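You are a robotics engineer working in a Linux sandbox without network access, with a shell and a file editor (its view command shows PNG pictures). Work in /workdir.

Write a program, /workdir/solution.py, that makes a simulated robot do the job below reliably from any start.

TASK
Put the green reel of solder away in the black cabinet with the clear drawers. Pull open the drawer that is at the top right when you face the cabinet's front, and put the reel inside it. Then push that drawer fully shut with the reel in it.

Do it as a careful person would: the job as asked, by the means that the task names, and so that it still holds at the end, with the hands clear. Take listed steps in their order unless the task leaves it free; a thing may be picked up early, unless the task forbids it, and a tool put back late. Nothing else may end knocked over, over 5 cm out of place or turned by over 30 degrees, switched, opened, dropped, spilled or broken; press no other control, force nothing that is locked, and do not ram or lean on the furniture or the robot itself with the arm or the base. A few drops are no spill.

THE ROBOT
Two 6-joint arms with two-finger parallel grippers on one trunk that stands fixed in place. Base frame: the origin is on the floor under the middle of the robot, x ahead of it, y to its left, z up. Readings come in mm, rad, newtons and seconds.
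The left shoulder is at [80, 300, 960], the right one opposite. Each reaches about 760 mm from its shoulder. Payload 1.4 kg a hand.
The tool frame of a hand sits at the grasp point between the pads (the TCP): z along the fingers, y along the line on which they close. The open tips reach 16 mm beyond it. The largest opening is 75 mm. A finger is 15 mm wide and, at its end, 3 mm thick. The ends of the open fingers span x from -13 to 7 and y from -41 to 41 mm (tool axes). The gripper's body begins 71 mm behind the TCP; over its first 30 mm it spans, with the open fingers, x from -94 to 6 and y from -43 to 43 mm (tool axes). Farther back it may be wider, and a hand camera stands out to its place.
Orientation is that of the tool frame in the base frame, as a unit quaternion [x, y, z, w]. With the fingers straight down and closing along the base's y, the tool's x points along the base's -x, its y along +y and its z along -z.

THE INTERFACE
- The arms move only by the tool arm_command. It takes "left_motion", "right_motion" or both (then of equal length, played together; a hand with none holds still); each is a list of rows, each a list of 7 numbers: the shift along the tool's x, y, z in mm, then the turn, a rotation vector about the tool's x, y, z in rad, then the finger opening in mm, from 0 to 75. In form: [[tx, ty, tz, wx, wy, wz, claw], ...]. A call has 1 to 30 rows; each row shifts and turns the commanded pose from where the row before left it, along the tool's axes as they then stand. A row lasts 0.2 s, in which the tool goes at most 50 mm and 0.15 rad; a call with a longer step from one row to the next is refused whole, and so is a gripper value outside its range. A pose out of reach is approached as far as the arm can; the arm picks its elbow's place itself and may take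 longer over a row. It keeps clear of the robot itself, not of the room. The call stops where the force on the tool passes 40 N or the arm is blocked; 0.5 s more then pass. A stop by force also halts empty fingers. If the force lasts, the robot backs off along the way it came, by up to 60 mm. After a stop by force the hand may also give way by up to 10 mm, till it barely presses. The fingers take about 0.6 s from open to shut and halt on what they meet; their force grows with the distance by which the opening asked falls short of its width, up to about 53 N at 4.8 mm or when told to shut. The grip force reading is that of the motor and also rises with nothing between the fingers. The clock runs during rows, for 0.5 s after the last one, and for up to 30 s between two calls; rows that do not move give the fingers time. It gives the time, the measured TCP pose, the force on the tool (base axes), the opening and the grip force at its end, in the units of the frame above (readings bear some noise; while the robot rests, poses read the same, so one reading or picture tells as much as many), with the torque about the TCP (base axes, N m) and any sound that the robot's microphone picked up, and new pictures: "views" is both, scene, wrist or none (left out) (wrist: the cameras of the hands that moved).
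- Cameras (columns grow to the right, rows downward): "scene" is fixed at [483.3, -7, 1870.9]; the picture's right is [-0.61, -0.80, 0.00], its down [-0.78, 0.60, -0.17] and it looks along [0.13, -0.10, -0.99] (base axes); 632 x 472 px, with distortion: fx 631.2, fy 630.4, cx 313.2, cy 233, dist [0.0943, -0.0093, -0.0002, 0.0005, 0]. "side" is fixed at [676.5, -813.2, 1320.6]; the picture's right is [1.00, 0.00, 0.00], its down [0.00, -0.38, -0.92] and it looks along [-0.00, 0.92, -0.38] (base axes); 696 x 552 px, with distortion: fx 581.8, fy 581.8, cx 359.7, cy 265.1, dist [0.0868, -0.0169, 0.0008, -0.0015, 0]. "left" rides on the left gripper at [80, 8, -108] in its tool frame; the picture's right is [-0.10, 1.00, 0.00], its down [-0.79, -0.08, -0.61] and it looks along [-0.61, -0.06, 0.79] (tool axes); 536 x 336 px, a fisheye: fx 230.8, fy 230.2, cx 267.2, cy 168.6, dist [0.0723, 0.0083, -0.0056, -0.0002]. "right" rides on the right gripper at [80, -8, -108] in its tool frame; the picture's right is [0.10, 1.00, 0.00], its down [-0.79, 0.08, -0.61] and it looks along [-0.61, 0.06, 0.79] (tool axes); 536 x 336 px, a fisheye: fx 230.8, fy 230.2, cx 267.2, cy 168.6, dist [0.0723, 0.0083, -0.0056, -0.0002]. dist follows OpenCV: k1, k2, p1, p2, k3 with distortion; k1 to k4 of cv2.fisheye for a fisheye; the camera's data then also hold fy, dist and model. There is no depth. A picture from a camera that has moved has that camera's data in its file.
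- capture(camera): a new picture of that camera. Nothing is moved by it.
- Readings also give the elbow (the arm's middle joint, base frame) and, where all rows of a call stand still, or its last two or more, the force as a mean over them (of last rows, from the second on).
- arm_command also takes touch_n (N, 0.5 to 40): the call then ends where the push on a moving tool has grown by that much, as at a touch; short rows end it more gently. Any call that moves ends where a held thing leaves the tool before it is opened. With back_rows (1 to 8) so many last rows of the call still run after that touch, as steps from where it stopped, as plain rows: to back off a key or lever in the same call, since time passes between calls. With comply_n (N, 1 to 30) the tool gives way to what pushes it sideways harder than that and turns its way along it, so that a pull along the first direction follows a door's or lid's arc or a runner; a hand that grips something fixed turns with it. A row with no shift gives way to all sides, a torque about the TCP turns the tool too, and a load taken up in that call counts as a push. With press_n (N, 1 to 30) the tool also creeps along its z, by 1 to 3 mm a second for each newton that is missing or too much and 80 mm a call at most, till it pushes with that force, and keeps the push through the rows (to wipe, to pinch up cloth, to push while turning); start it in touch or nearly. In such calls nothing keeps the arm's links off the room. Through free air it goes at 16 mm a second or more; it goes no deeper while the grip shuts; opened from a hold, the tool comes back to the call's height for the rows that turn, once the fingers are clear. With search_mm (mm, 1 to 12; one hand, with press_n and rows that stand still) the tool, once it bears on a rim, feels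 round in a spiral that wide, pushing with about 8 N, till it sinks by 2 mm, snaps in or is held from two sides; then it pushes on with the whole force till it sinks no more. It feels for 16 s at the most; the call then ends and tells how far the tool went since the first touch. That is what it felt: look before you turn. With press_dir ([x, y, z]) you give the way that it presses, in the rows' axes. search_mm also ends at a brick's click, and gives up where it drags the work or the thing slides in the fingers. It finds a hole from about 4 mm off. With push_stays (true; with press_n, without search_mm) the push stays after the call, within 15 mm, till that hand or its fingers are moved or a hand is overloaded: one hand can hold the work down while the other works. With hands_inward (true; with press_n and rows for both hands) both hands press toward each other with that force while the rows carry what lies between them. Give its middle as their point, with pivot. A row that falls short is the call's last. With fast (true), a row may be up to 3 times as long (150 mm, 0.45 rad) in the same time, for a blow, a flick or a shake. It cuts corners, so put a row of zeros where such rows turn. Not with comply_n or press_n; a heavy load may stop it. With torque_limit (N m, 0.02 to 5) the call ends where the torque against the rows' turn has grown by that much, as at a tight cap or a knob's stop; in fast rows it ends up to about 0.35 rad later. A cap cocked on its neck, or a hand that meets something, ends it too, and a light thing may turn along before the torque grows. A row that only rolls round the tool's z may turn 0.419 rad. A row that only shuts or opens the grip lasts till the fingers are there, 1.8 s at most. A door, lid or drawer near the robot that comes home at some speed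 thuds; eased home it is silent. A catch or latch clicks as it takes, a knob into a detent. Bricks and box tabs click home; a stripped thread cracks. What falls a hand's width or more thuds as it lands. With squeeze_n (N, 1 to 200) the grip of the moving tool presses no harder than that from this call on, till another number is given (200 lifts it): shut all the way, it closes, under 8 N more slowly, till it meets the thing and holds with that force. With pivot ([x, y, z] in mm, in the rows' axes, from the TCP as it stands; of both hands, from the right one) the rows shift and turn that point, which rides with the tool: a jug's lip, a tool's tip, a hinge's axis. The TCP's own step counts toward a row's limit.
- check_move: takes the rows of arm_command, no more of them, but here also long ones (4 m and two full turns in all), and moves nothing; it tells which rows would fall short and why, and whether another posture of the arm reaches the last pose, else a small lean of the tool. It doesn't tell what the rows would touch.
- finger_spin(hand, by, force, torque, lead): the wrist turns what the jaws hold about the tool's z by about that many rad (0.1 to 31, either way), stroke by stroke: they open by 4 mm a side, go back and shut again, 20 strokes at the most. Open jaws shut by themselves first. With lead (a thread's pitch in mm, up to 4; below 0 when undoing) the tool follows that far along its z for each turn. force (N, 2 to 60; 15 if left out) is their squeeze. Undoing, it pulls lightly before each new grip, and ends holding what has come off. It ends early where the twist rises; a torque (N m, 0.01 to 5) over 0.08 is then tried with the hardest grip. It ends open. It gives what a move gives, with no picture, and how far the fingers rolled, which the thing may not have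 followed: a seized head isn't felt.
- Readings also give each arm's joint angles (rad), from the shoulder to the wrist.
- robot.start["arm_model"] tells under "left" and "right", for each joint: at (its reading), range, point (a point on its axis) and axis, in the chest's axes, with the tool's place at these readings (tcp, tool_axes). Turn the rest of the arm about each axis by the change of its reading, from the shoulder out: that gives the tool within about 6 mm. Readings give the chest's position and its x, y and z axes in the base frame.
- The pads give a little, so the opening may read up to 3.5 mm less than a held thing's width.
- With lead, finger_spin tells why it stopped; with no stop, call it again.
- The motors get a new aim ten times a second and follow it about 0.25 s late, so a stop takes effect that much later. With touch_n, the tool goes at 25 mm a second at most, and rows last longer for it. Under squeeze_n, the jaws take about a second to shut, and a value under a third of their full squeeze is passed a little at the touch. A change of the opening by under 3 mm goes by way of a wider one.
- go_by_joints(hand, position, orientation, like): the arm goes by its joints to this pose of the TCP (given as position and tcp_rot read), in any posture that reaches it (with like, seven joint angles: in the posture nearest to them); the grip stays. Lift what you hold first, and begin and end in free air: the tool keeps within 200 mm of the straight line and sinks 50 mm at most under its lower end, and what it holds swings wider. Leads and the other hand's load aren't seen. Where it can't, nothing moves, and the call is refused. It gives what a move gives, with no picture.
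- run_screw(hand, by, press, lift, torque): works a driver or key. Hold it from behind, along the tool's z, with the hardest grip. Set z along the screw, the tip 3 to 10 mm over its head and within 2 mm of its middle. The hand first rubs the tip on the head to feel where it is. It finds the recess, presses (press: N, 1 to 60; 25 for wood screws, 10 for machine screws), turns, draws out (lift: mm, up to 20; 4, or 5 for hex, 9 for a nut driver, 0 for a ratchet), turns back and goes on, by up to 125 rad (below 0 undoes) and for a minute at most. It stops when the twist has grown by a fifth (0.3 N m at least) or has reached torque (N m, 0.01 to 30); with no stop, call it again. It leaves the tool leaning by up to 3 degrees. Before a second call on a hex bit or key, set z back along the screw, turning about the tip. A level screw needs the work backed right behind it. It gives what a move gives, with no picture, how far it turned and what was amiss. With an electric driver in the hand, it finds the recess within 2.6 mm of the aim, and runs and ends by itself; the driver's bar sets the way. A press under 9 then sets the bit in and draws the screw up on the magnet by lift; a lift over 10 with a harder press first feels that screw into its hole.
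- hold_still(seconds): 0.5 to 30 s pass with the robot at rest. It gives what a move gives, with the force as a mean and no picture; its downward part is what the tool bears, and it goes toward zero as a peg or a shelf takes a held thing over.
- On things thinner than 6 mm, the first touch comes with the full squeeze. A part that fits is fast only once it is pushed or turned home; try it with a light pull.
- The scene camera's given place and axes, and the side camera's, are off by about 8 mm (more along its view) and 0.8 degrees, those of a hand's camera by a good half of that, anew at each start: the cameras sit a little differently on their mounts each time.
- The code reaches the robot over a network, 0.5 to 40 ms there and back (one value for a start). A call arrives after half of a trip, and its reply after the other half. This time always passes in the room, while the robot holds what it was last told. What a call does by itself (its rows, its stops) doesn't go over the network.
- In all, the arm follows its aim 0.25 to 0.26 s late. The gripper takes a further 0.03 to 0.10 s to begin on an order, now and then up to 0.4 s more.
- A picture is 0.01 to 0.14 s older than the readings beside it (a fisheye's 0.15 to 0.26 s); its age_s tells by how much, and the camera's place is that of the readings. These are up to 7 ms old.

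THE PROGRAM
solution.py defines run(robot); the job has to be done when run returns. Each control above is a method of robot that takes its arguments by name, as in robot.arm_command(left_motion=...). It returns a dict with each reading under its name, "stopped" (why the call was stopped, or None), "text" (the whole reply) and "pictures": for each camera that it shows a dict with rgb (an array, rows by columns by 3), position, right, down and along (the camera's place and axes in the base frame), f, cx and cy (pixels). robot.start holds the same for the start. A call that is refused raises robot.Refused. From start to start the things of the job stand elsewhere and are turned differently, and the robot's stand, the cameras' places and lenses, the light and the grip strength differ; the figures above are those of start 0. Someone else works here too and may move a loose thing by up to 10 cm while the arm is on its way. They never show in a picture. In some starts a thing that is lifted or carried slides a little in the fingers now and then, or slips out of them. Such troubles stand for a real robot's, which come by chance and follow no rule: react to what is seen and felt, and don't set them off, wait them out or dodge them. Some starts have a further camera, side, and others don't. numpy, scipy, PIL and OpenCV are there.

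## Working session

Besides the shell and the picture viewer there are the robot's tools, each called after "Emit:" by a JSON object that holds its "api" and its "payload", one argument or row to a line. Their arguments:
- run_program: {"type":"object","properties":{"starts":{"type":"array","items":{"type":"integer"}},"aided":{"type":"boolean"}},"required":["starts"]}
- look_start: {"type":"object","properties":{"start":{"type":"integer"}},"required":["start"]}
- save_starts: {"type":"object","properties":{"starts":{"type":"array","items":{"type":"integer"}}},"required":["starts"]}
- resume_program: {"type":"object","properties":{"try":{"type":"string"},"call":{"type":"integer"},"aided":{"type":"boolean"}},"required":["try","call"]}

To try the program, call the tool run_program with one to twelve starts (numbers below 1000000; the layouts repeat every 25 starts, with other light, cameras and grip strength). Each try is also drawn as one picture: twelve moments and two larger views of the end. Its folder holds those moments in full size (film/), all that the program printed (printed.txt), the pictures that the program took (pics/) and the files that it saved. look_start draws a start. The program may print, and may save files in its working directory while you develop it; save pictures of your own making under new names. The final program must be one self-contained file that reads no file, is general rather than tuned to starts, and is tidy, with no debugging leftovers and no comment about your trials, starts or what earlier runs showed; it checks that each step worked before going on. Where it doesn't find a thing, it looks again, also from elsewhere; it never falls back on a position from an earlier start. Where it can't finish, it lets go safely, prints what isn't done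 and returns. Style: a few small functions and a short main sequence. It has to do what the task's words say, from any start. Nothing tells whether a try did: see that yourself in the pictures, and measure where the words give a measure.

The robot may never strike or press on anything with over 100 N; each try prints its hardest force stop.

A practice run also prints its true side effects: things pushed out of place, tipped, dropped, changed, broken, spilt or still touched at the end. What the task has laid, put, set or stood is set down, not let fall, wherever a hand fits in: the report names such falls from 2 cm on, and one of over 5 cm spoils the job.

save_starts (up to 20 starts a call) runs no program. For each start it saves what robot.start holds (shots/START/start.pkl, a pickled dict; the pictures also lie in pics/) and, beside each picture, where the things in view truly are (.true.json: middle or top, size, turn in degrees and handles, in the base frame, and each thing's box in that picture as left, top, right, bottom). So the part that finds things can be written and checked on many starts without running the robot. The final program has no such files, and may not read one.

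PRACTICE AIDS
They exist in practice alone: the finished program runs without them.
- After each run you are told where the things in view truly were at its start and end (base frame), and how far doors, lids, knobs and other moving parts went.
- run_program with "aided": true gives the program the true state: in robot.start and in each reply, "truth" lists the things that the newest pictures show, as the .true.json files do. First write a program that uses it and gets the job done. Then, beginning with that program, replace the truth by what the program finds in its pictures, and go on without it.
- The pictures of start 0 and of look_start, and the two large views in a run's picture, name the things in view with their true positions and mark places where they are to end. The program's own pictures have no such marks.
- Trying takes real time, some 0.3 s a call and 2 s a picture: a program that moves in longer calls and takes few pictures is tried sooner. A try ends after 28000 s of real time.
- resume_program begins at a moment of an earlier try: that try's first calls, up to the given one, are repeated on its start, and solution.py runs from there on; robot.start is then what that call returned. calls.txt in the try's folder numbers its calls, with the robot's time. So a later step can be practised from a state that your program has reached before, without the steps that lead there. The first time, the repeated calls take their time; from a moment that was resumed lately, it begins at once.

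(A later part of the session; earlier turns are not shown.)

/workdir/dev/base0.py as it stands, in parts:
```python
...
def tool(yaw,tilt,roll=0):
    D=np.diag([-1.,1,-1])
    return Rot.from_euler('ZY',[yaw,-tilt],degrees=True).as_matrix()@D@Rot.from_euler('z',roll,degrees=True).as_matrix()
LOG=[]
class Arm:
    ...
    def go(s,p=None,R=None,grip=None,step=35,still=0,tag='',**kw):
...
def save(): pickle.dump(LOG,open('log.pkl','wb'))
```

Emit:
{"api": "run_program", "payload": {
  "starts": [0],
  "aided": true
}}

```text
start 0: the program ran to its end; ended at 58 s after 28 calls; force stops 0; side effects: none; picture: runs/004_start0/film.png
truly, at the start (base frame, mm): top right small parts cabinet drawer middle [860.0, -73.0, 925.0], slid to 0.0 (shut 0.0, open 125.0); solder reel middle [689.0, -197.0, 754.0], turned 175.0 degrees; tester's TEST key middle [474.0, 357.0, 764.0], slid to -0.0 (shut 0.0, open 2.0); cell tester's contact clip middle [465.0, 383.0, 770.0], turned to -0.0 degrees (shut 0.0, open 100.0); cell tester middle [495.0, 380.0, 754.0], turned -96.0 degrees; pencil middle [270.0, 250.0, 744.0], turned -90.0 degrees; steel parts dish middle [520.0, 200.0, 761.0], turned -90.0 degrees; rechargeable cell middle [488.0, 475.0, 742.0], turned -66.0 degrees; rechargeable cell middle [529.0, 448.0, 742.0], turned -116.0 degrees; insulating tape middle [445.0, 90.0, 749.0], turned -90.0 degrees; small circuit board middle [450.0, 520.0, 744.0], turned -83.0 degrees; cross screwdriver middle [660.0, 330.0, 755.0], turned -6.0 degrees; cell charger's contact clip middle [600.0, 475.0, 770.0], turned to -0.0 degrees (shut 0.0, open 100.0); small circuit board middle [542.0, 518.0, 744.0], turned -89.0 degrees; parts bin middle [540.0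, -50.0, 802.0], turned -90.0 degrees; pliers middle [658.0, 178.0, 748.0], turned -81.0 degrees
truly, at the end (base frame, mm): top right small parts cabinet drawer middle [860.0, -73.0, 925.0], slid to 0.0 (shut 0.0, open 125.0); solder reel middle [689.0, -197.0, 754.0], turned 175.0 degrees; tester's TEST key middle [474.0, 357.0, 764.0], slid to -0.0 (shut 0.0, open 2.0); cell tester's contact clip middle [465.0, 383.0, 770.0], turned to -0.0 degrees (shut 0.0, open 100.0); cell tester middle [495.0, 380.0, 754.0], turned -96.0 degrees; parts bin middle [540.0, -50.0, 802.0], turned -90.0 degrees; pencil middle [270.0, 250.0, 744.0], turned -90.0 degrees; steel parts dish middle [520.0, 200.0, 761.0], turned -90.0 degrees; used adapter board middle [628.0, -70.0, 748.0], turned -82.0 degrees; used adapter board middle [595.0, -35.0, 748.0], turned -104.0 degrees; rechargeable cell middle [488.0, 475.0, 742.0], turned -66.0 degrees; rechargeable cell middle [529.0, 448.0, 742.0], turned -116.0 degrees; insulating tape middle [445.0, 90.0, 749.0], turned -90.0 degrees; used adapter board middle [710.0, 30.0, 744.0], turned -59.0 degrees; rubber foot middle [831.0, 10.0, 833.0], turned -90.0 degrees; top third small parts cabinet drawer middle [860.0, 29.0, 925.0], slid to 0.0 (shut 0.0, open 125.0)
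truly, parts that move: top right small parts cabinet drawer slides from 0 (shut) to 125 (open) mm: 0 at the start, 0 to 0 on the way, 0 at the end; tester's TEST key slides from 0 (shut) to 2 (open) mm: -0 at the start, -0 to -0 on the way, -0 at the end; cell tester's contact clip turns from 0 (shut) to 100 (open) degrees: -0 at the start, -0 to -0 on the way, -0 at the end; cell charger's contact clip turns from 0 (shut) to 100 (open) degrees: -0 at the start, -0 to -0 on the way, -0 at the end; middle right small parts cabinet drawer slides from 0 (shut) to 125 (open) mm: 0 at the start, 0 to 0 on the way, 0 at the end; top third small parts cabinet drawer slides from 0 (shut) to 125 (open) mm: 0 at the start, 0 to 0 on the way, 0 at the end; middle third small parts cabinet drawer slides from 0 (shut) to 125 (open) mm: 0 at the start, 0 to 0 on the way, 0 at the end; bottom right small parts cabinet drawer slides from 0 (shut) to 125 (open) mm: 0 at the start, 0 to 0 on the way, 0 at the end
 right small parts cabinet drawer', 'centre': [860.0, -73.0, 925.0], 'handles': [[777.0, -73.0, 941.0]], 'moves': 'slides', 'axis': [-1.0, 0.0, 0.0], 'now': 0.0, 'shut_open': [0.0, 125.0]}, {'name': 'solder reel', 'centre': [689.0, -197.0, 754.0], 'size': [54.0, 54.0, 28.0], 'yaw': 175.0, 'tilt': 0, 'foot_top_z': [740.0, 768.0]}, {'name': 'top right small parts cabinet drawer inside', 'top': [862.0, -73.0, 906.0], 'size': [88.0, 145.0], 'yaw': -90.0}, {'name': "tester's TEST key", 'centre': [474.0, 357.0, 764.0], 'handles': [[474.0, 357.0, 765.0]], 'moves': 'slides', 'axis': [0.0, 0.0, -1.0], 'now': -0.0, 'shut_open': [0.0, 2.0]}, {'name': "cell tester's contact clip", 'centre': [465.0, 383.0, 770.0], 'handles': [[451.0, 385.0, 774.0]], 'moves': 'turns', 'axis': [0.1, 0.99, 0.0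], 'pivot': [495.0, 380.0, 766.0], 'now': -0.0, 'shut_open': [0.0, 100.0]}, {'name': 'cell tester', 'centre': [495.0, 380.0, 754.0], 'size': [81.0, 99.0, 29.0], 'yaw': -96.0, 'tilt': 0, 'foot_top_z': [740.0, 769.0]}, {'name': 'parts bin', 'centre': [540.0, -50.0, 802.0], 'size': [150.0, 235.0, 125.0], 'yaw': -90.0, 'tilt': 0, 'foot_top_z': [740.0, 865.0], 'handles': [[426.0, -50.0, 805.0]]}, {'name': 'pencil', 'centre': [270.0, 250.0, 744.0], 'size': [172.0, 8.0, 8.0], 'yaw': -90.0, 'tilt': 0, 'foot_top_z': [740.0, 748.0]}, {'name': 'steel parts dish', 'centre': [520.0, 200.0, 761.0], 'size': [150.0, 146.0, 42.0], 'yaw': -90.0, 'tilt': 0, 'foot_top_z': [740.0, 782.0]}, {'name': 'used adapter board', 'centre': [628.0, -70.0, 748.0], 'size': [52.0, 24.0, 8.0], 'yaw': -82.0, 'tilt': 0, 'foot_top_z': [744.0, 751.0]}, {'name': 'used adapter board', 'centre': [595.0, -35.0, 748.0], 'size': [52.0, 24.0, 8.0], 'yaw': -104.0, 'tilt': 0, 'foot_top_z': [744.0, 751.0]}, {'name': 'rechargeable cell', 'centre': [488.0, 475.0, 742.0], 'size': [20.0, 20.0, 3.0], 'yaw': -66.0, 'tilt': 0, 'foot_top_z': [740.0, 743.0]}, {'name': 'rechargeable cell', 'centre': [529.0, 448.0, 742.0], 'size': [20.0, 20.0, 3.0], 'yaw': -116.0, 'tilt': 0, 'foot_top_z': [740.0, 743.0]}, {'name': 'insulating tape', 'centre': [445.0, 90.0, 749.0], 'size': [62.0, 62.0, 19.0], 'yaw': -90.0, 'tilt': 0, 'foot_top_z': [740.0, 759.0]}, {'name': 'used adapter board', 'centre': [710.0, 30.0, 744.0], 'size': [52.0, 24.0, 8.0], 'yaw': -59.0, 'tilt': 0, 'foot_top_z': [740.0, 747.0]}, {'name': 'rubber foot', 'centre': [831.0, 10.0, 833.0], 'size': [18.0, 18.0, 9.0], 'yaw': -90.0, 'tilt': 0, 'foot_top_z': [829.0, 838.0]}], 'pictures': {}}
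```

```bash
cd /workdir/runs/004_start0 && ls . pics | head -80; cut -c1-400 printed.txt
```

```text
.:
calls.txt
film
film.png
log.pkl
pics
printed.txt
solution.py

pics:
000_left.json
000_left.png
000_right.json
000_right.png
000_scene.json
000_scene.png
000_side.json
000_side.png
008_right.json
008_right.png
008_scene.json
008_scene.png
011_right.json
011_right.png
011_scene.json
011_scene.png
012_right.json
012_right.png
012_scene.json
012_scene.png
013_right.json
013_right.png
013_scene.json
013_scene.png
014_right.json
014_right.png
014_scene.json
014_scene.png
015_right.json
015_right.png
015_scene.json
015_scene.png
016_right.json
016_right.png
016_scene.json
016_scene.png
017_right.json
017_right.png
017_scene.json
017_scene.png
018_right.json
018_right.png
018_scene.json
018_scene.png
019_right.json
019_right.png
019_scene.json
019_scene.png
020_right.json
020_right.png
020_scene.json
020_scene.png
021_right.json
021_right.png
021_scene.json
021_scene.png
022_right.json
022_right.png
022_scene.json
022_scene.png
026_right.json
026_right.png
026_scene.json
026_scene.png
027_right.json
027_right.png
027_scene.json
027_scene.png
028_right.json
028_right.png
 t 1.1 p [ 399.1 -299.9  886. ] dp [0.  0.2 0. ] dR [0. 0. 0.] f [ 0.   0.2 -0.7] gap 75.1 0.1 q [ 0. 27.  0. 93. 60. 90. -0.] None
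 t 2.3 p [ 399.1 -299.9  886. ] dp [0.  0.2 0. ] dR [0. 0. 0.] f [0.7 0.3 0. ] gap 75.1 0.0 q [ 0. 27.  0. 93. 60. 90. -0.] None
up t 3.6 p [ 451.5 -345.   985.2] dp [  1.5   5.  -14.8] dR [-0.4 -3.  -0.1] f [-8.7  2.4 -4.1] gap 75.1 0.1 q [-6. 36.  0. 55. 85. 90. -6.] None
time: 3.6
left_position: [396.9, 297.1, 886.9]
left_tcp_rot: [0.005, 1.0, -0.004, 0.0]
left_force: [0.7, 0.0, -0.5]
left_torque: [0.05, 0.03, -0.03]
left_finger_gap: 75.1
left_grasp_force: 0.2
left_joint angles: [0.005, 0.464, 0.0, 1.623, 1.054, 1.562, -0.005]
left_elbow: [196.9, 300.6, 1197.6]
right_position: [451.5, -345.0, 985.2]
right_tcp_rot: [-0.004, 0.999, -0.007, 0.031]
right_force: [-8.7, 2.4, -4.1]
right_torque: [-0.06, -0.37, -0.02]
right_finger_gap: 75.1
right_grasp_force: 0.1
right_joint angles: [-0.099, 0.632, 0.0, 0.958, 1.485, 1.578, -0.106]
right_elbow: [236.8, -314.6, 1171.3]
right hand out of reach, approached as far as the arm can: row 4 (row 4: joint 4 at its end (1 is at the shoulder); short by 18.0 mm and 0.0 rad)
right joints allow a turn about the tool's z of: [2.269, -1.92]
chest position: [0.0, -0.1, 959.9]
chest axes: [[1.0, 0.0, 0.0], [0.0, 1.0, 0.0], [0.0, 0.0, 1.0]]
 t 4.7 p [ 451.6 -345.1  985.2] dp [  1.6   4.9 -14.8] dR [-0.4 -3.1 -0.1] f [-6.9  1.6 -4.1] gap 75.1 0.2 q [-6. 36.  0. 55. 85. 90. -6.] None
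 t 5.8 p [ 451.6 -345.1  985.3] dp [  1.6   4.9 -14.7] dR [-0.4 -3.1 -0.2] f [-7.   1.9 -4.2] gap 75.1 0.2 q [-6. 36.  0. 55. 85. 90. -6.] None
 t 6.9 p [ 451.7 -345.1  985.3] dp [  1.7   4.9 -14.7] dR [-0.4 -3.1 -0.2] f [-6.2  1.  -3.9] gap 75.1 0.1 q [-6. 36.  0. 55. 85. 90. -6.] None
fwd t 10.0 p [ 612.4 -392.2 1079.6] dp [ -7.6   7.8 -10.4] dR [-0.4 -0.5 -0.2] f [1.3 1.  2.3] gap 75.1 0.1 q [-13.  15.   0. 111. -36.  77.  -0.] None
time: 10.0
left_position: [396.8, 297.1, 886.9]
left_tcp_rot: [0.005, 1.0, -0.004, 0.0]
left_force: [-0.2, -0.3, -0.4]
left_torque: [0.01, 0.01, 0.0]
left_finger_gap: 75.1
left_grasp_force: 0.0
left_joint angles: [0.005, 0.464, 0.0, 1.623, 1.054, 1.562, -0.005]
left_elbow: [196.9, 300.6, 1197.6]
right_position: [612.4, -392.2, 1079.6]
right_tcp_rot: [-0.001, 0.704, -0.004, 0.71]
right_force: [1.3, 1.0, 2.3]
right_torque: [0.02, 0.09, -0.04]
right_finger_gap: 75.1
right_grasp_force: 0.1
right_joint angles: [-0.232, 0.262, 0.0, 1.93, -0.628, 1.344, -0.005]
right_elbow: [149.3, -319.4, 1213.4]
right joints allow a turn about the tool's z of: [1.92, -1.92]
chest position: [0.0, -0.1, 959.9]
chest axes: [[1.0, 0.0, 0.0], [0.0, 1.0, 0.0], [0.0, 0.0, 1.0]] dict_keys(['scene', 'right'])
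 t 11.2 p [ 612.4 -392.3 1079.5] dp [ -7.6   7.7 -10.5] dR [-0.4 -0.5 -0.2] f [0.5 0.7 1.3] gap 75.1 0.0 q [-13.  15.   0. 111. -36.  77.  -0.] None
 t 12.3 p [ 612.4 -392.3 1079.4] dp [ -7.6   7.7 -10.6] dR [-0.4 -0.5 -0.2] f [0.7 0.9 1.9] gap 75.1 0.1 q [-13.  15.   0. 111. -36.  77.  -0.] None
roll-62 t 15.2 p [ 612.5 -395.3 1081.7] dp [-7.5  4.7 -8.3] dR [ 0.5 -0.8  0.2] f [-0.2 -1.2  2. ] gap 75.1 0.1 q [ -8.  16.   0. 115. -42.  81. -61.] None
roll-107 t 17.9 p [ 613.2 -393.6 1081.3] dp [-6.8  6.4 -8.7] dR [ 0.4 -0.9  0.1] f [0.1 0.  2.6] gap 75.1 0.2 q [  -8.   20.    0.  119.  -49.   82. -107.] None
roll-17 t 21.6 p [ 614.  -393.4 1065.8] dp [ -6.    6.6 -24.2] dR [-0.3  0.5  0. ] f [ 0.9  0.7 -3. ] gap 75.1 0.0 q [-12.  16.   0. 112. -37.  78. -17.] None
roll28 t 24.2 p [ 610.6 -393.  1076. ] dp [ -9.4   7.  -14. ] dR [-0.5 -0.2 -0. ] f [-2.7  1.3 -0.6] gap 75.1 0.0 q [-16.  16.   0. 111. -37.  74.  28.] None
roll73 t 26.7 p [ 612.7 -393.8 1080.9] dp [-7.3  6.2 -9.1] dR [-0.7 -0.7  0.1] f [-1.5  0.7  1.6] gap 75.1 0.1 q [-19.  20.   0. 111. -42.  70.  73.] None
roll110 t 28.8 p [ 612.2 -394.4 1081. ] dp [-7.8  5.6 -9. ] dR [-0.6 -0.8  0. ] f [ 1.6 -0.2  2.5] gap 75.1 0.0 q [-19.  23.   0. 114. -48.  70. 110.] None
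 t 32.8 p [ 613.  -394.6 1067.7] dp [ -7.    5.4 -22.3] dR [0.7 0.2 0.4] f [ 3.  -0.5 -0.5] gap 0.0 39.7 q [-17.  18.   0. 110. -38.  73.  28.] None
 t 36.9 p [ 612.7 -394.6 1077.8] dp [ -7.3   5.4 -12.2] dR [ 0.4 -0.3  0.3] f [0.5 0.1 0.7] gap 0.0 40.3 q [ -8.  16.   0. 115. -42.  81. -61.] None
 t 39.2 p [ 612.3 -395.7 1080. ] dp [ -7.7   4.3 -10. ] dR [ 0.3 -0.7  0.1] f [-0.7  0.1  1.4] gap 30.1 0.0 q [ -8.  18.   0. 118. -47.  82. -90.] None
 t 42.6 p [591.6 -68.5 950.2] dp [-8.4  4.5 -9.8] dR [ 0.3 -0.2 -0.1] f [-3.2 -1.4  1.8] gap 30.1 0.0 q [ 33.  44.   0. 113. -67. 108. -90.] None
 t 44.1 p [651.2 -67.  953.3] dp [-8.8  6.  -6.7] dR [ 0.7 -0.8 -0.2] f [-4.5 -2.2  1.7] gap 30.1 0.0 q [ 29.  51.   0.  97. -59. 104. -90.] None
 t 45.6 p [711.1 -67.6 955. ] dp [-8.9  5.4 -5. ] dR [ 0.6 -0.8 -0.3] f [-6.  -2.6  1.7] gap 30.1 0.1 q [ 26.  60.   0.  77. -49. 101. -90.] None
 t 46.9 p [595.4 -66.7 978.6] dp [ -4.6   6.3 -21.4] dR [-0.2  0.6 -0.1] f [ 6.   3.8 -3.5] gap 30.1 0.1 q [ 33.  39.   0. 112. -60. 108. -90.] None
 t 52.5 p [593.4 -65.2 992. ] dp [-6.6  7.8 -8. ] dR [-0.1 -0.9 -0.2] f [-0.7  0.3  2.2] gap 30.1 0.0 q [ 21.  35.   0. 117. -63.  96.  90.] None
 t 54.0 p [592.8 -65.4 950.9] dp [-7.2  7.6 -9.1] dR [-0.1 -0.6 -0.2] f [-0.8  0.5  2.6] gap 30.1 0.1 q [ 21.  42.   0. 118. -70.  96.  90.] None
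 t 55.5 p [650.9 -66.  952.5] dp [-9.1  7.  -7.5] dR [-0.1 -1.1 -0.3] f [-5.1 -1.1  1.8] gap 30.1 0.1 q [ 19.  49.   0. 102. -62.  94.  90.] None
 t 57.0 p [709.7 -64.3 953.3] dp [-10.3   8.7  -6.7] dR [-0.1 -1.1 -0.4] f [-5.4 -1.7  1.7] gap 30.1 0.1 q [ 17.  58.   0.  82. -51.  92.  90.] None
 t 58.4 p [595.1 -65.3 977.7] dp [ -4.9   7.7 -22.3] dR [-0.6  0.4 -0.1] f [ 4.7  1.  -3.1] gap 30.1 0.1 q [ 21.  36.   0. 117. -63.  96.  90.] None
{'stopped': None, 'text': 'right hand would fall short: row 1 (row 1: the arm is stretched; short by 101.0 mm and 0.0 rad; no clear posture reaches the last pose from here)', 'right hand would fall short': 'row 1 (row 1: the arm is stretched; short by 101.0 mm and 0.0 rad; no clear posture reaches the last pose from here)', 'truth': [{'name': 'top right small parts cabinet drawer', 'centre': [860.
```

```bash
cd /workdir && cat > dev/mont.py <<'E'
import sys
from PIL import Image, ImageDraw
import numpy as np
def mont(files,out,cols=3,scale=1.0,gamma=1.0):
    ims=[Image.open(f).convert('RGB') for f in files]
    w=int(max(i.width for i in ims)*scale); h=int(max(i.height for i in ims)*scale)
    W=Image.new('RGB',(w*cols,h*((len(ims)+cols-1)//cols)))
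    for k,(f,i) in enumerate(zip(files,ims)):
        i=i.resize((int(i.width*scale),int(i.height*scale)),Image.LANCZOS)
        if gamma!=1: i=Image.fromarray((255*(np.asarray(i)/255.)**gamma).astype('uint8'))
        ImageDraw.Draw(i).text((4,4),'/'.join(f.split('/')[-3:]),fill=(255,255,0))
        W.paste(i,((k%cols)*w,(k//cols)*h))
    W.save(out)
if __name__=='__main__':
    mont(sys.argv[4:],'/workdir/pics/z.png',int(sys.argv[1]),float(sys.argv[2]),float(sys.argv[3]))
E
python3 dev/mont.py 2 1.5 0.8 runs/004_start0/pics/0{20,21,22,26,27,28}_right.png
```

```text
(no output)
```

View /workdir/pics/z.png

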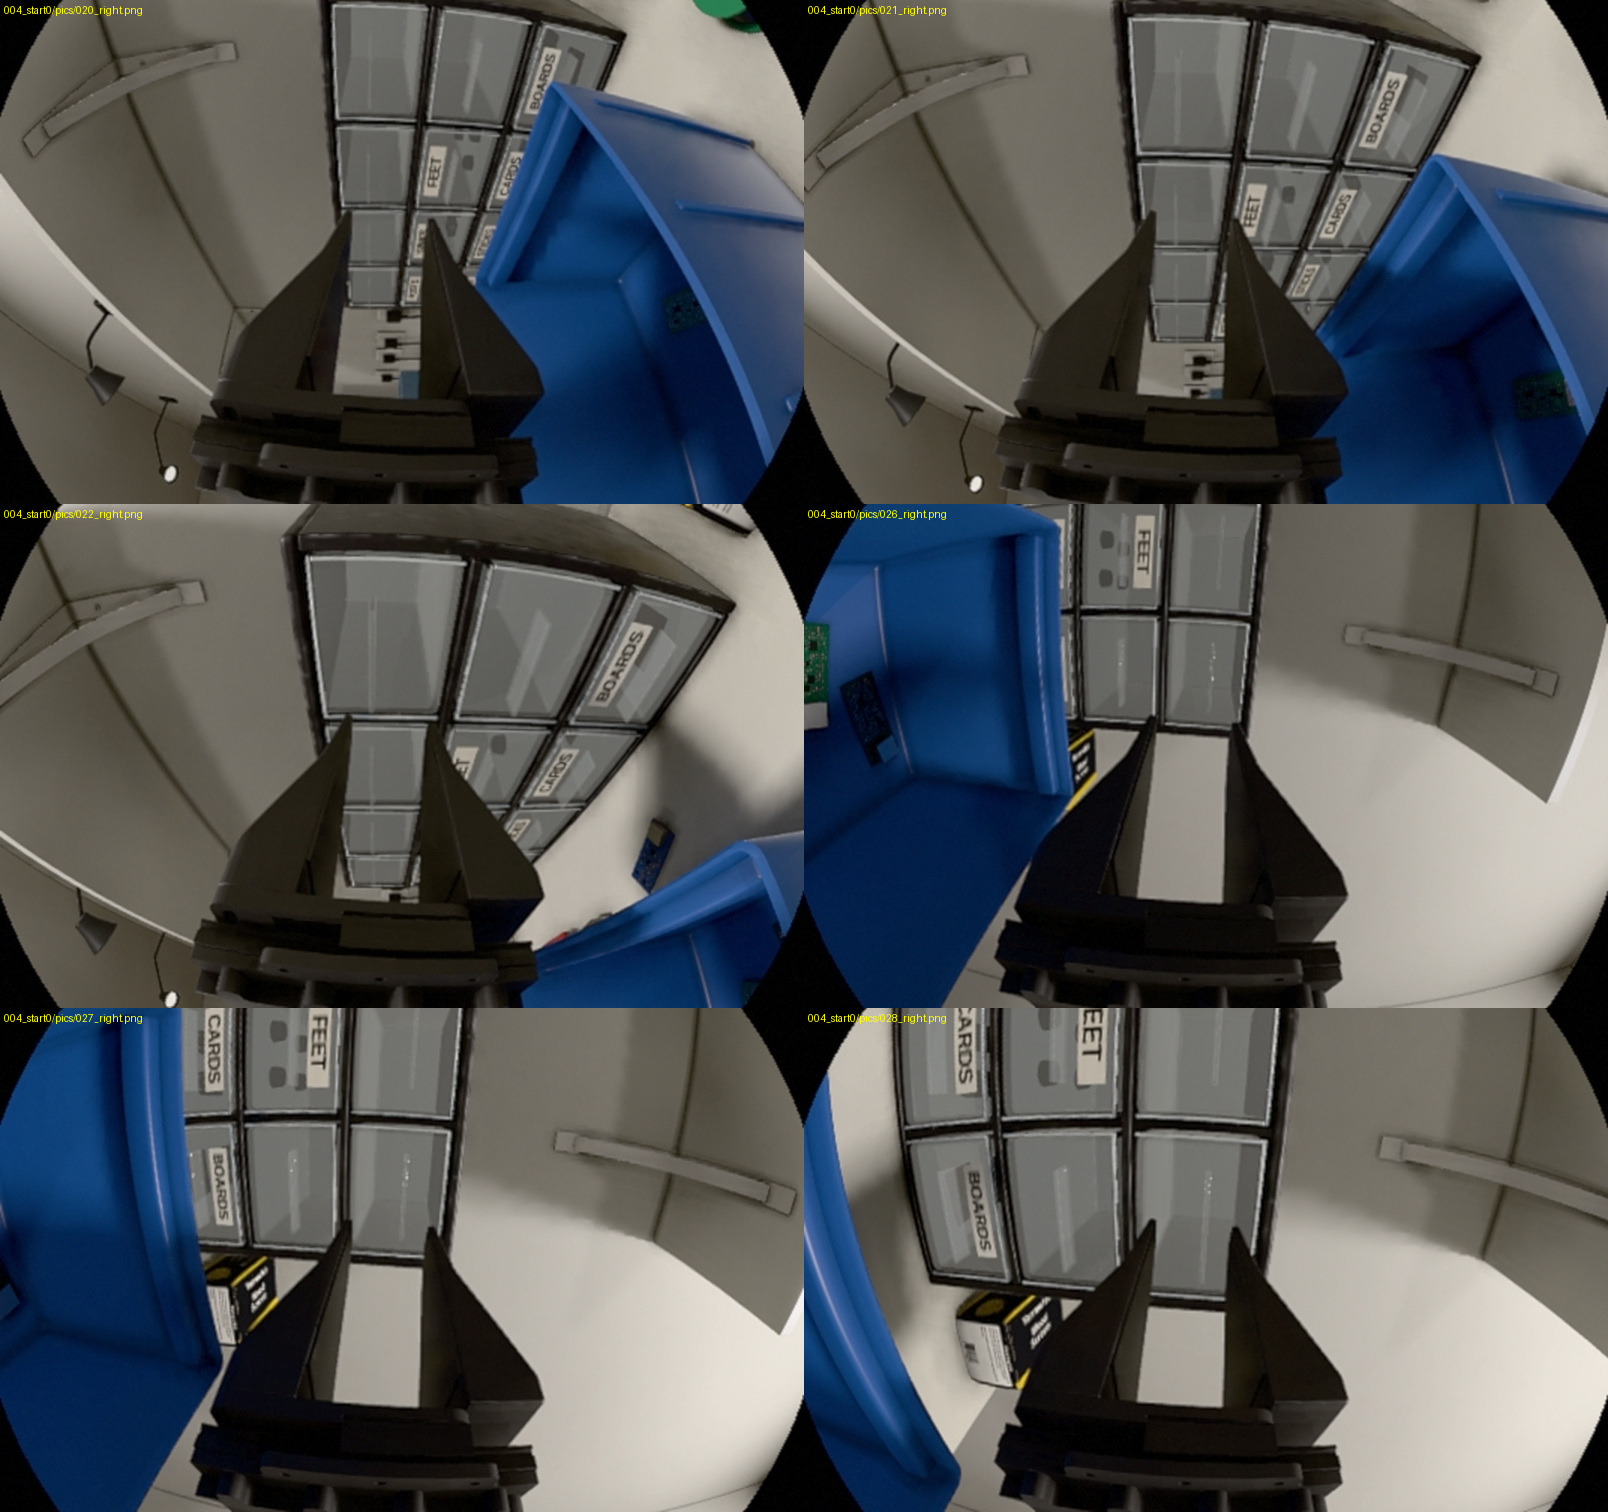

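```bash
cd /workdir && cat dev/base0.py > solution.py; cat >> solution.py <<'E'
def run(robot):
    a=Arm(robot,'right')
    cam=robot.start['pictures']['side']
    a.go([480,-330,950],tool(0,40,0))
    a.go([680,-450,1140],tool(0,90,0),tag='fwd')
    def shot(): LOG.append(robot.capture(camera='side'))
    for g in [75,54,0]:
      for roll in [-50,-5,40,85]:
        a.go(R=tool(0,90,roll),tag=f'roll{roll}',grip=g,still=4,views='wrist'); shot()
    print(LOG[-1].keys())
    save()
E
```

```text
(no output)
```

Emit:
{"api": "run_program", "payload": {
  "starts": [0]
}}

```text
start 0: the program ran to its end; ended at 42 s after 26 calls; force stops 0; side effects: none; picture: runs/005_start0/film.png
truly, at the start (base frame, mm): top right small parts cabinet drawer middle [860.0, -73.0, 925.0], slid to 0.0 (shut 0.0, open 125.0); solder reel middle [689.0, -197.0, 754.0], turned 175.0 degrees; tester's TEST key middle [474.0, 357.0, 764.0], slid to -0.0 (shut 0.0, open 2.0); cell tester's contact clip middle [465.0, 383.0, 770.0], turned to -0.0 degrees (shut 0.0, open 100.0); cell tester middle [495.0, 380.0, 754.0], turned -96.0 degrees; pencil middle [270.0, 250.0, 744.0], turned -90.0 degrees; steel parts dish middle [520.0, 200.0, 761.0], turned -90.0 degrees; rechargeable cell middle [488.0, 475.0, 742.0], turned -66.0 degrees; rechargeable cell middle [529.0, 448.0, 742.0], turned -116.0 degrees; insulating tape middle [445.0, 90.0, 749.0], turned -90.0 degrees; small circuit board middle [450.0, 520.0, 744.0], turned -83.0 degrees; cross screwdriver middle [660.0, 330.0, 755.0], turned -6.0 degrees; cell charger's contact clip middle [600.0, 475.0, 770.0], turned to -0.0 degrees (shut 0.0, open 100.0); small circuit board middle [542.0, 518.0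, 744.0], turned -89.0 degrees; parts bin middle [540.0, -50.0, 802.0], turned -90.0 degrees; pliers middle [658.0, 178.0, 748.0], turned -81.0 degrees
truly, at the end (base frame, mm): top right small parts cabinet drawer middle [860.0, -73.0, 925.0], slid to 0.0 (shut 0.0, open 125.0); solder reel middle [689.0, -197.0, 754.0], turned 175.0 degrees; cell tester's contact clip middle [465.0, 383.0, 770.0], turned to -0.0 degrees (shut 0.0, open 100.0); cell tester middle [495.0, 380.0, 754.0], turned -96.0 degrees; pencil middle [270.0, 250.0, 744.0], turned -90.0 degrees; steel parts dish middle [520.0, 200.0, 761.0], turned -90.0 degrees; rechargeable cell middle [488.0, 475.0, 742.0], turned -66.0 degrees; rechargeable cell middle [529.0, 448.0, 742.0], turned -116.0 degrees; insulating tape middle [445.0, 90.0, 749.0], turned -90.0 degrees; small circuit board middle [450.0, 520.0, 744.0], turned -83.0 degrees; cross screwdriver middle [660.0, 330.0, 755.0], turned -6.0 degrees; cell charger's contact clip middle [600.0, 475.0, 770.0], turned to -0.0 degrees (shut 0.0, open 100.0); small circuit board middle [542.0, 518.0, 744.0], turned -89.0 degrees; pliers middle [658.0, 178.0, 748.0], turned -81.0 degrees; cell charger middle [641.0, 475.0, 757.0], turned -90.0 degrees; used adapter board middle [270.0, 0.0, 744.0], turned -90.0 degrees
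truly, parts that move: top right small parts cabinet drawer slides from 0 (shut) to 125 (open) mm: 0 at the start, 0 to 0 on the way, 0 at the end; tester's TEST key slides from 0 (shut) to 2 (open) mm: -0 at the start, -0 to -0 on the way, -0 at the end; cell tester's contact clip turns from 0 (shut) to 100 (open) degrees: -0 at the start, -0 to -0 on the way, -0 at the end; cell charger's contact clip turns from 0 (shut) to 100 (open) degrees: -0 at the start, -0 to -0 on the way, -0 at the end
 t 1.8 p [ 479.3 -328.1  945.7] dp [-0.7  1.9 -4.3] dR [ 0.   1.  -0.4] f [ 0.9  1.1 -1. ] gap 75.1 0.1 q [ -5.   8.   0. 109.  23.  87.  -3.] None
fwd t 4.1 p [ 677.3 -448.5 1143. ] dp [-2.7  1.5  3. ] dR [-0.2  0.2 -0.2] f [-7.6  2.4 -1.6] gap 75.1 0.1 q [-18.  29.   0.  75. -14.  72.  -0.] None
roll-50 t 6.8 p [ 681.9 -451.4 1132.4] dp [ 1.9 -1.4 -7.6] dR [0.5 0.7 0.2] f [ 4.6 -2.   0.6] gap 75.1 0.1 q [-15.  29.   0.  81. -19.  75. -50.] None
roll-5 t 9.5 p [ 678.2 -448.2 1145. ] dp [-1.8  1.8  5. ] dR [-0.4 -0.7 -0.2] f [-4.7  1.9 -1.8] gap 75.1 0.0 q [-18.  29.   0.  76. -16.  73.  -5.] None
roll40 t 12.2 p [ 678.1 -447.4 1143.6] dp [-1.9  2.6  3.6] dR [-0.2 -0.2  0. ] f [-2.7  1.2  0. ] gap 75.1 0.0 q [-21.  32.   0.  74. -16.  69.  40.] None
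roll85 t 15.0 p [ 678.8 -447.6 1148.9] dp [-1.2  2.4  8.9] dR [-0.6 -0.8 -0.1] f [-0.1  0.6  1.7] gap 75.1 0.1 q [-23.  34.   0.  77. -21.  67.  85.] None
roll-50 t 20.1 p [ 682.4 -451.3 1131.1] dp [ 2.4 -1.3 -8.9] dR [0.7 0.8 0.3] f [ 5.5 -2.5  1. ] gap 54.0 0.1 q [-15.  29.   0.  81. -19.  75. -50.] None
roll-5 t 22.9 p [ 677.7 -447.5 1144.1] dp [-2.3  2.5  4.1] dR [-0.4 -0.5 -0.1] f [-3.4  0.5 -0.7] gap 54.0 0.1 q [-18.  29.   0.  76. -16.  73.  -5.] None
roll40 t 25.6 p [ 677.8 -447.3 1143.4] dp [-2.2  2.7  3.4] dR [-0.4 -0.1  0. ] f [-3.6  1.7 -0.6] gap 54.0 0.1 q [-21.  32.   0.  74. -16.  69.  40.] None
roll85 t 28.3 p [ 678.1 -447.1 1148.6] dp [-1.9  2.9  8.6] dR [-0.8 -0.6 -0.1] f [-1.2  0.7  1.8] gap 54.0 0.1 q [-23.  34.   0.  77. -21.  67.  84.] None
roll-50 t 33.4 p [ 682.8 -451.5 1131.5] dp [ 2.8 -1.5 -8.5] dR [0.6 1.  0.4] f [ 5.5 -1.4  0.3] gap 0.0 39.2 q [-15.  29.   0.  81. -19.  75. -50.] None
roll-5 t 36.2 p [ 677.9 -448.4 1140.9] dp [-2.1  1.6  0.9] dR [-0.5 -0.3 -0.3] f [-4.8  1.6 -2. ] gap 0.0 39.6 q [-18.  29.   0.  76. -16.  73.  -5.] None
roll40 t 38.9 p [ 677.3 -448.  1144.3] dp [-2.7  2.   4.3] dR [-0.5 -0.  -0.2] f [-1.7  1.7  0.6] gap 0.0 39.0 q [-21.  32.   0.  74. -15.  69.  39.] None
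roll85 t 41.6 p [ 678.4 -447.7 1147.7] dp [-1.6  2.3  7.7] dR [-0.9 -0.5 -0.1] f [0.7 0.5 2.3] gap 0.0 39.1 q [-23.  34.   0.  77. -21.  67.  84.] None
dict_keys(['stopped', 'text', 'taken', 'pictures'])
```

```bash
cd /workdir && cat > dev/cam.py <<'E'
import numpy as np, cv2
def project(pic,P,pose=None):
    P=np.asarray(P,float)
    if pose is None: pose=(np.array(pic['position']),np.array([pic['right'],pic['down'],pic['along']]).T)
    c=(P-pose[0])@pose[1]
    k=pic['dist']
    if pic['model']=='fisheye':
        r=np.hypot(c[...,0],c[...,1])+1e-9; t=np.arctan2(r,c[...,2]); t2=t*t
        s=t*(1+t2*(k[0]+t2*(k[1]+t2*(k[2]+t2*k[3]))))/r
        x,y=c[...,0]*s,c[...,1]*s
    else:
        x,y=c[...,0]/c[...,2],c[...,1]/c[...,2]; r2=x*x+y*y
        s=1+r2*(k[0]+r2*(k[1]+r2*k[4]))
        x,y=x*s+2*k[2]*x*y+k[3]*(r2+2*x*x),y*s+k[2]*(r2+2*y*y)+2*k[3]*x*y
    return np.stack([pic['f']*x+pic['cx'],pic['fy']*y+pic['cy']],-1)
E
cd dev; python3 - <<'E'
import pickle,numpy as np,cv2
from cam import *
from scipy.spatial.transform import Rotation as Rot
L=pickle.load(open('../runs/005_start0/log.pkl','rb'))
out=[]
for i,r in enumerate(L):
    if 'taken' in r:
        a=L[i-1]; p=np.array(a['right_position']); R=Rot.from_quat(a['right_tcp_rot']).as_matrix()
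        pic=r['pictures']['side']
        # rectify on plane through TCP facing the camera: axes z and the in-plane normal
        v=p-pic['position']; v/=np.linalg.norm(v); z=R[:,2]; n=np.cross(z,v); n/=np.linalg.norm(n)
        print(len(out),R.T@v,R.T@n)
        zz,nn=np.meshgrid(np.arange(-170,40,0.35),np.arange(-115,115,0.35))
        uv=project(pic,p+zz[...,None]*z+nn[...,None]*n).astype(np.float32)
        im=cv2.remap(pic['rgb'],uv[...,0],uv[...,1],cv2.INTER_CUBIC)
        im=(255*(im/255.)**0.55).astype('uint8')
        for g in range(-160,40,20):
            for h in range(-100,101,20):
                cv2.circle(im,(int((g+170)/.35),int((h+115)/.35)),2 if (g or h) else 4,(255,0,0),-1)
        out.append(im)
sel=[out[i] for i in [0,2,4,6,8,10]]
W=np.vstack([np.hstack(sel[0::2]),np.hstack(sel[1::2])])
cv2.imwrite('../pics/z.png',W[...,::-1])
E
```

```text
0 [-0.37448684  0.92696682  0.02218381] [-9.27194995e-01 -3.74579018e-01 -8.06771955e-19]
1 [ 0.3462564   0.93813083 -0.00412879] [-9.38138827e-01  3.46259355e-01  5.52274779e-19]
2 [0.91058639 0.41330861 0.00290053] [-4.13310347e-01  9.10590225e-01 -5.57204761e-19]
3 [ 0.94239584 -0.33449648 -0.00147755] [ 3.34496845e-01  9.42396870e-01 -1.22204856e-18]
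4 [-0.3683849   0.92934121  0.02484906] [-9.29628267e-01 -3.68498691e-01  1.99934393e-19]
5 [ 0.3487547   0.93720931 -0.00297688] [-9.37213466e-01  3.48756245e-01  7.04804055e-19]
6 [0.90942141 0.4158637  0.00317553] [-4.15865796e-01  9.09425995e-01 -2.46398748e-20]
7 [ 0.94336587 -0.33174069 -0.00299083] [3.31742170e-01 9.43370093e-01 1.46370539e-18]
8 [-0.37140541  0.92802455  0.02878287] [-9.28409205e-01 -3.71559348e-01 -1.03664471e-18]
9 [ 0.35370753  0.93534977 -0.00343379] [-9.35355286e-01  3.53709612e-01 -6.20071026e-19]
10 [ 0.90834849  0.41821285 -0.00101797] [-4.18213069e-01  9.08348958e-01 -1.42889431e-19]
11 [ 0.94315155 -0.3323596  -0.00150078] [ 3.32359973e-01  9.43152612e-01 -2.13088337e-19]
```

View /workdir/pics/z.png

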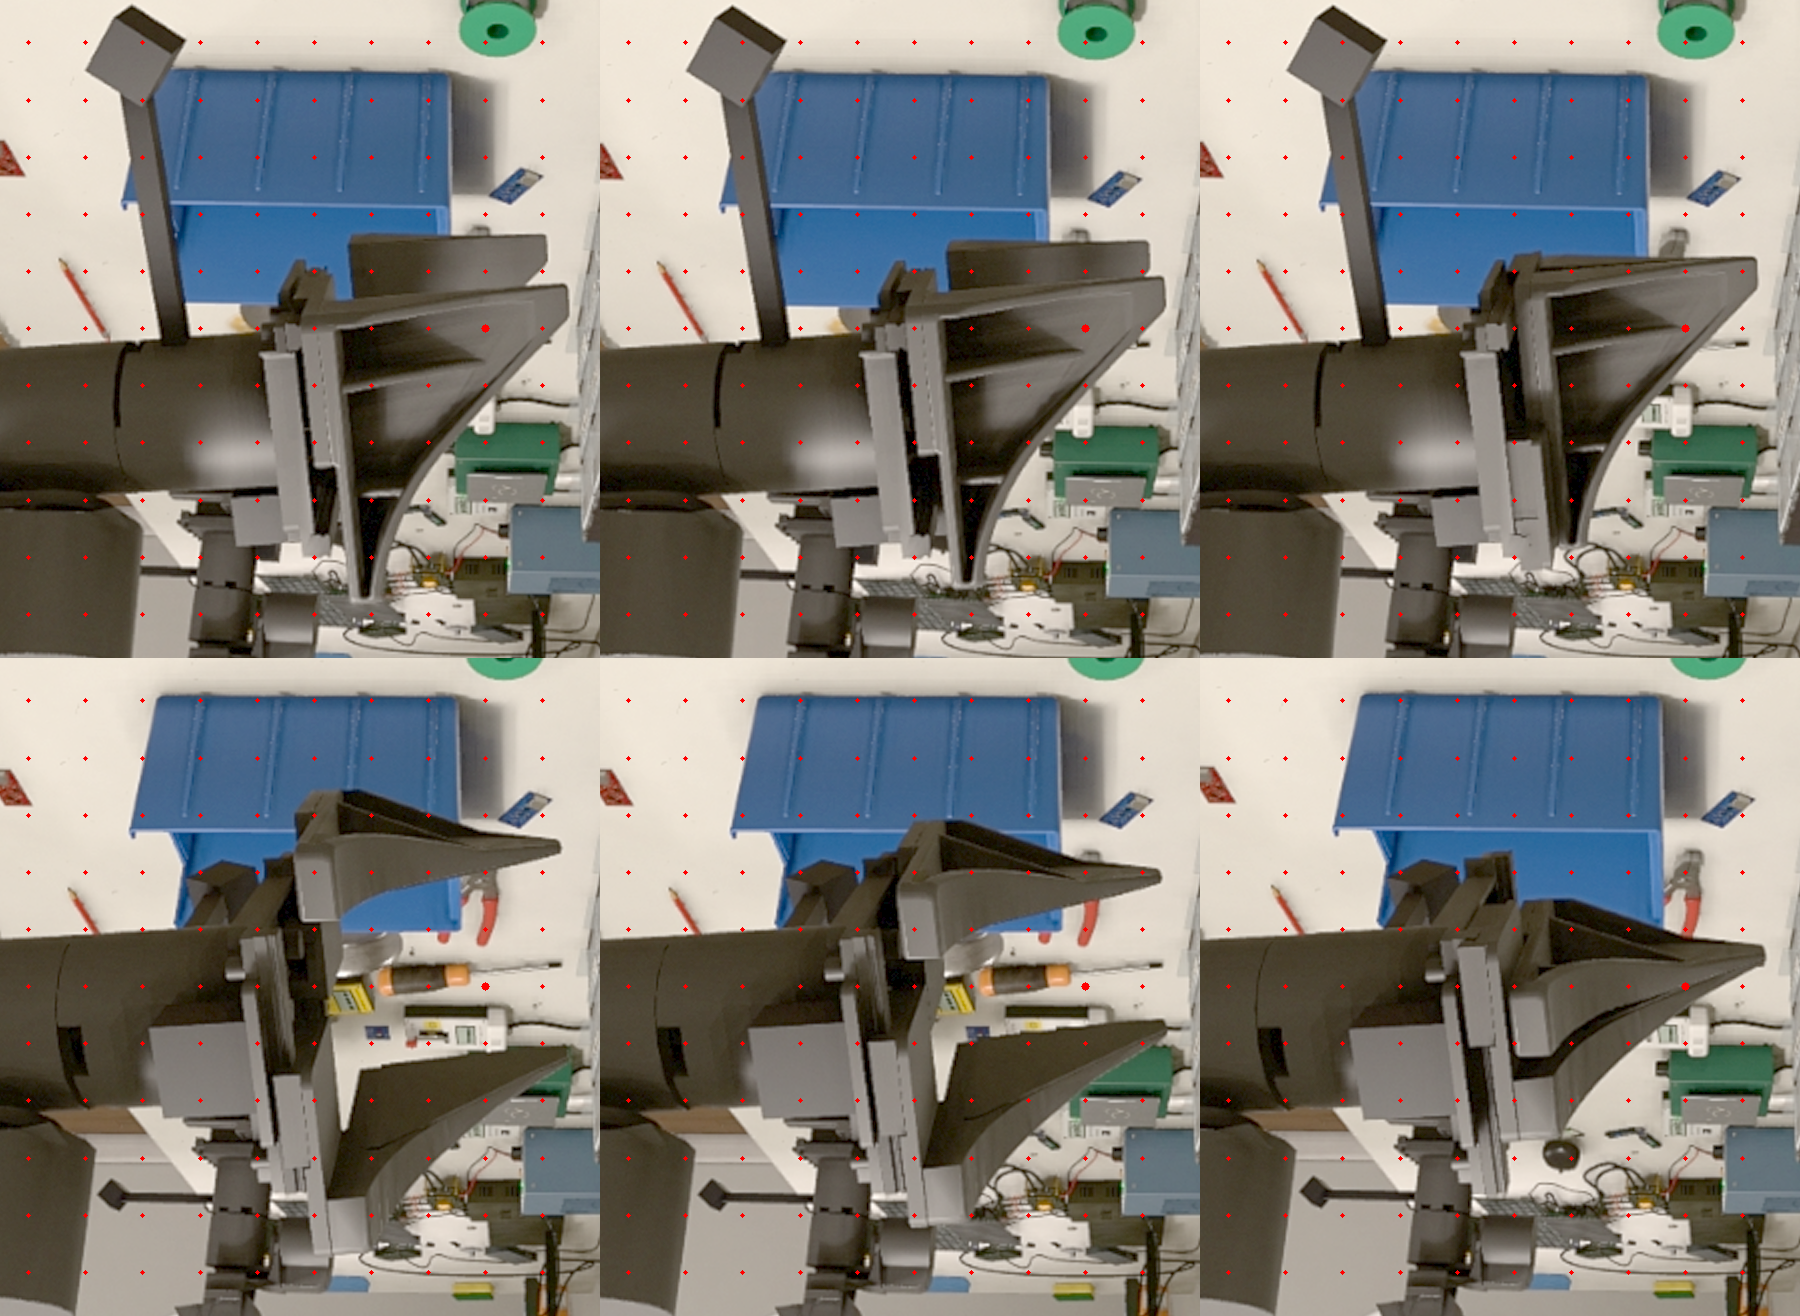

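```bash
cd /workdir/dev; python3 - <<'E'
import pickle,numpy as np,cv2
from cam import *
L=pickle.load(open('../runs/004_start0/log.pkl','rb'))
out=[]
names={}
for i,r in enumerate(L):
    for t in r.get('truth',[]):
        if 'drawer' in t['name']: names[t['name']]=t
for n,t in names.items(): print(t)
for i in [20,21,22,26,27,28]:
    r=[x for x in L if x['pictures'].get('right') is not None]
r=r[-6:]
for a in r:
    pic=a['pictures']['right']
    yy,zz=np.meshgrid(np.arange(330,-170,-0.6),np.arange(1040,700,-0.6))
    uv=project(pic,np.stack([0*yy+786,yy,zz],-1)).astype(np.float32)
    im=cv2.remap(pic['rgb'],uv[...,0],uv[...,1],cv2.INTER_CUBIC)
    im=(255*(im/255.)**0.7).astype('uint8')
    cv2.circle(im,(int((330+73)/.6),int((1040-941)/.6)),4,(255,0,0),-1)
    out.append(im)
W=np.vstack([np.hstack([out[k],out[k+3]]) for k in range(3)])
cv2.imwrite('../pics/z.png',W[...,::-1])
E
```

```text
{'name': 'top right small parts cabinet drawer', 'centre': [860.0, -73.0, 925.0], 'handles': [[777.0, -73.0, 941.0]], 'moves': 'slides', 'axis': [-1.0, 0.0, 0.0], 'now': 0.0, 'shut_open': [0.0, 125.0]}
{'name': 'top right small parts cabinet drawer inside', 'top': [862.0, -73.0, 906.0], 'size': [88.0, 145.0], 'yaw': -90.0}
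{'name': 'middle right small parts cabinet drawer', 'centre': [860.0, -73.0, 848.0], 'handles': [[777.0, -73.0, 864.0]], 'moves': 'slides', 'axis': [-1.0, 0.0, 0.0], 'now': 0.0, 'shut_open': [0.0, 125.0]}
{'name': 'top third small parts cabinet drawer', 'centre': [860.0, 29.0, 925.0], 'handles': [[777.0, 29.0, 941.0]], 'moves': 'slides', 'axis': [-1.0, 0.0, 0.0], 'now': 0.0, 'shut_open': [0.0, 125.0]}
{'name': 'middle third small parts cabinet drawer', 'centre': [860.0, 29.0, 848.0], 'handles': [[777.0, 29.0, 864.0]], 'moves': 'slides', 'axis': [-1.0, 0.0, 0.0], 'now': 0.0, 'shut_open': [0.0, 125.0]}
{'name': 'bottom right small parts cabinet drawer', 'centre': [860.0, -73.0, 770.0], 'handles': [[777.0, -73.0, 786.0]], 'moves': 'slides', 'axis': [-1.0, 0.0, 0.0], 'now': 0.0, 'shut_open': [0.0, 125.0]}
```

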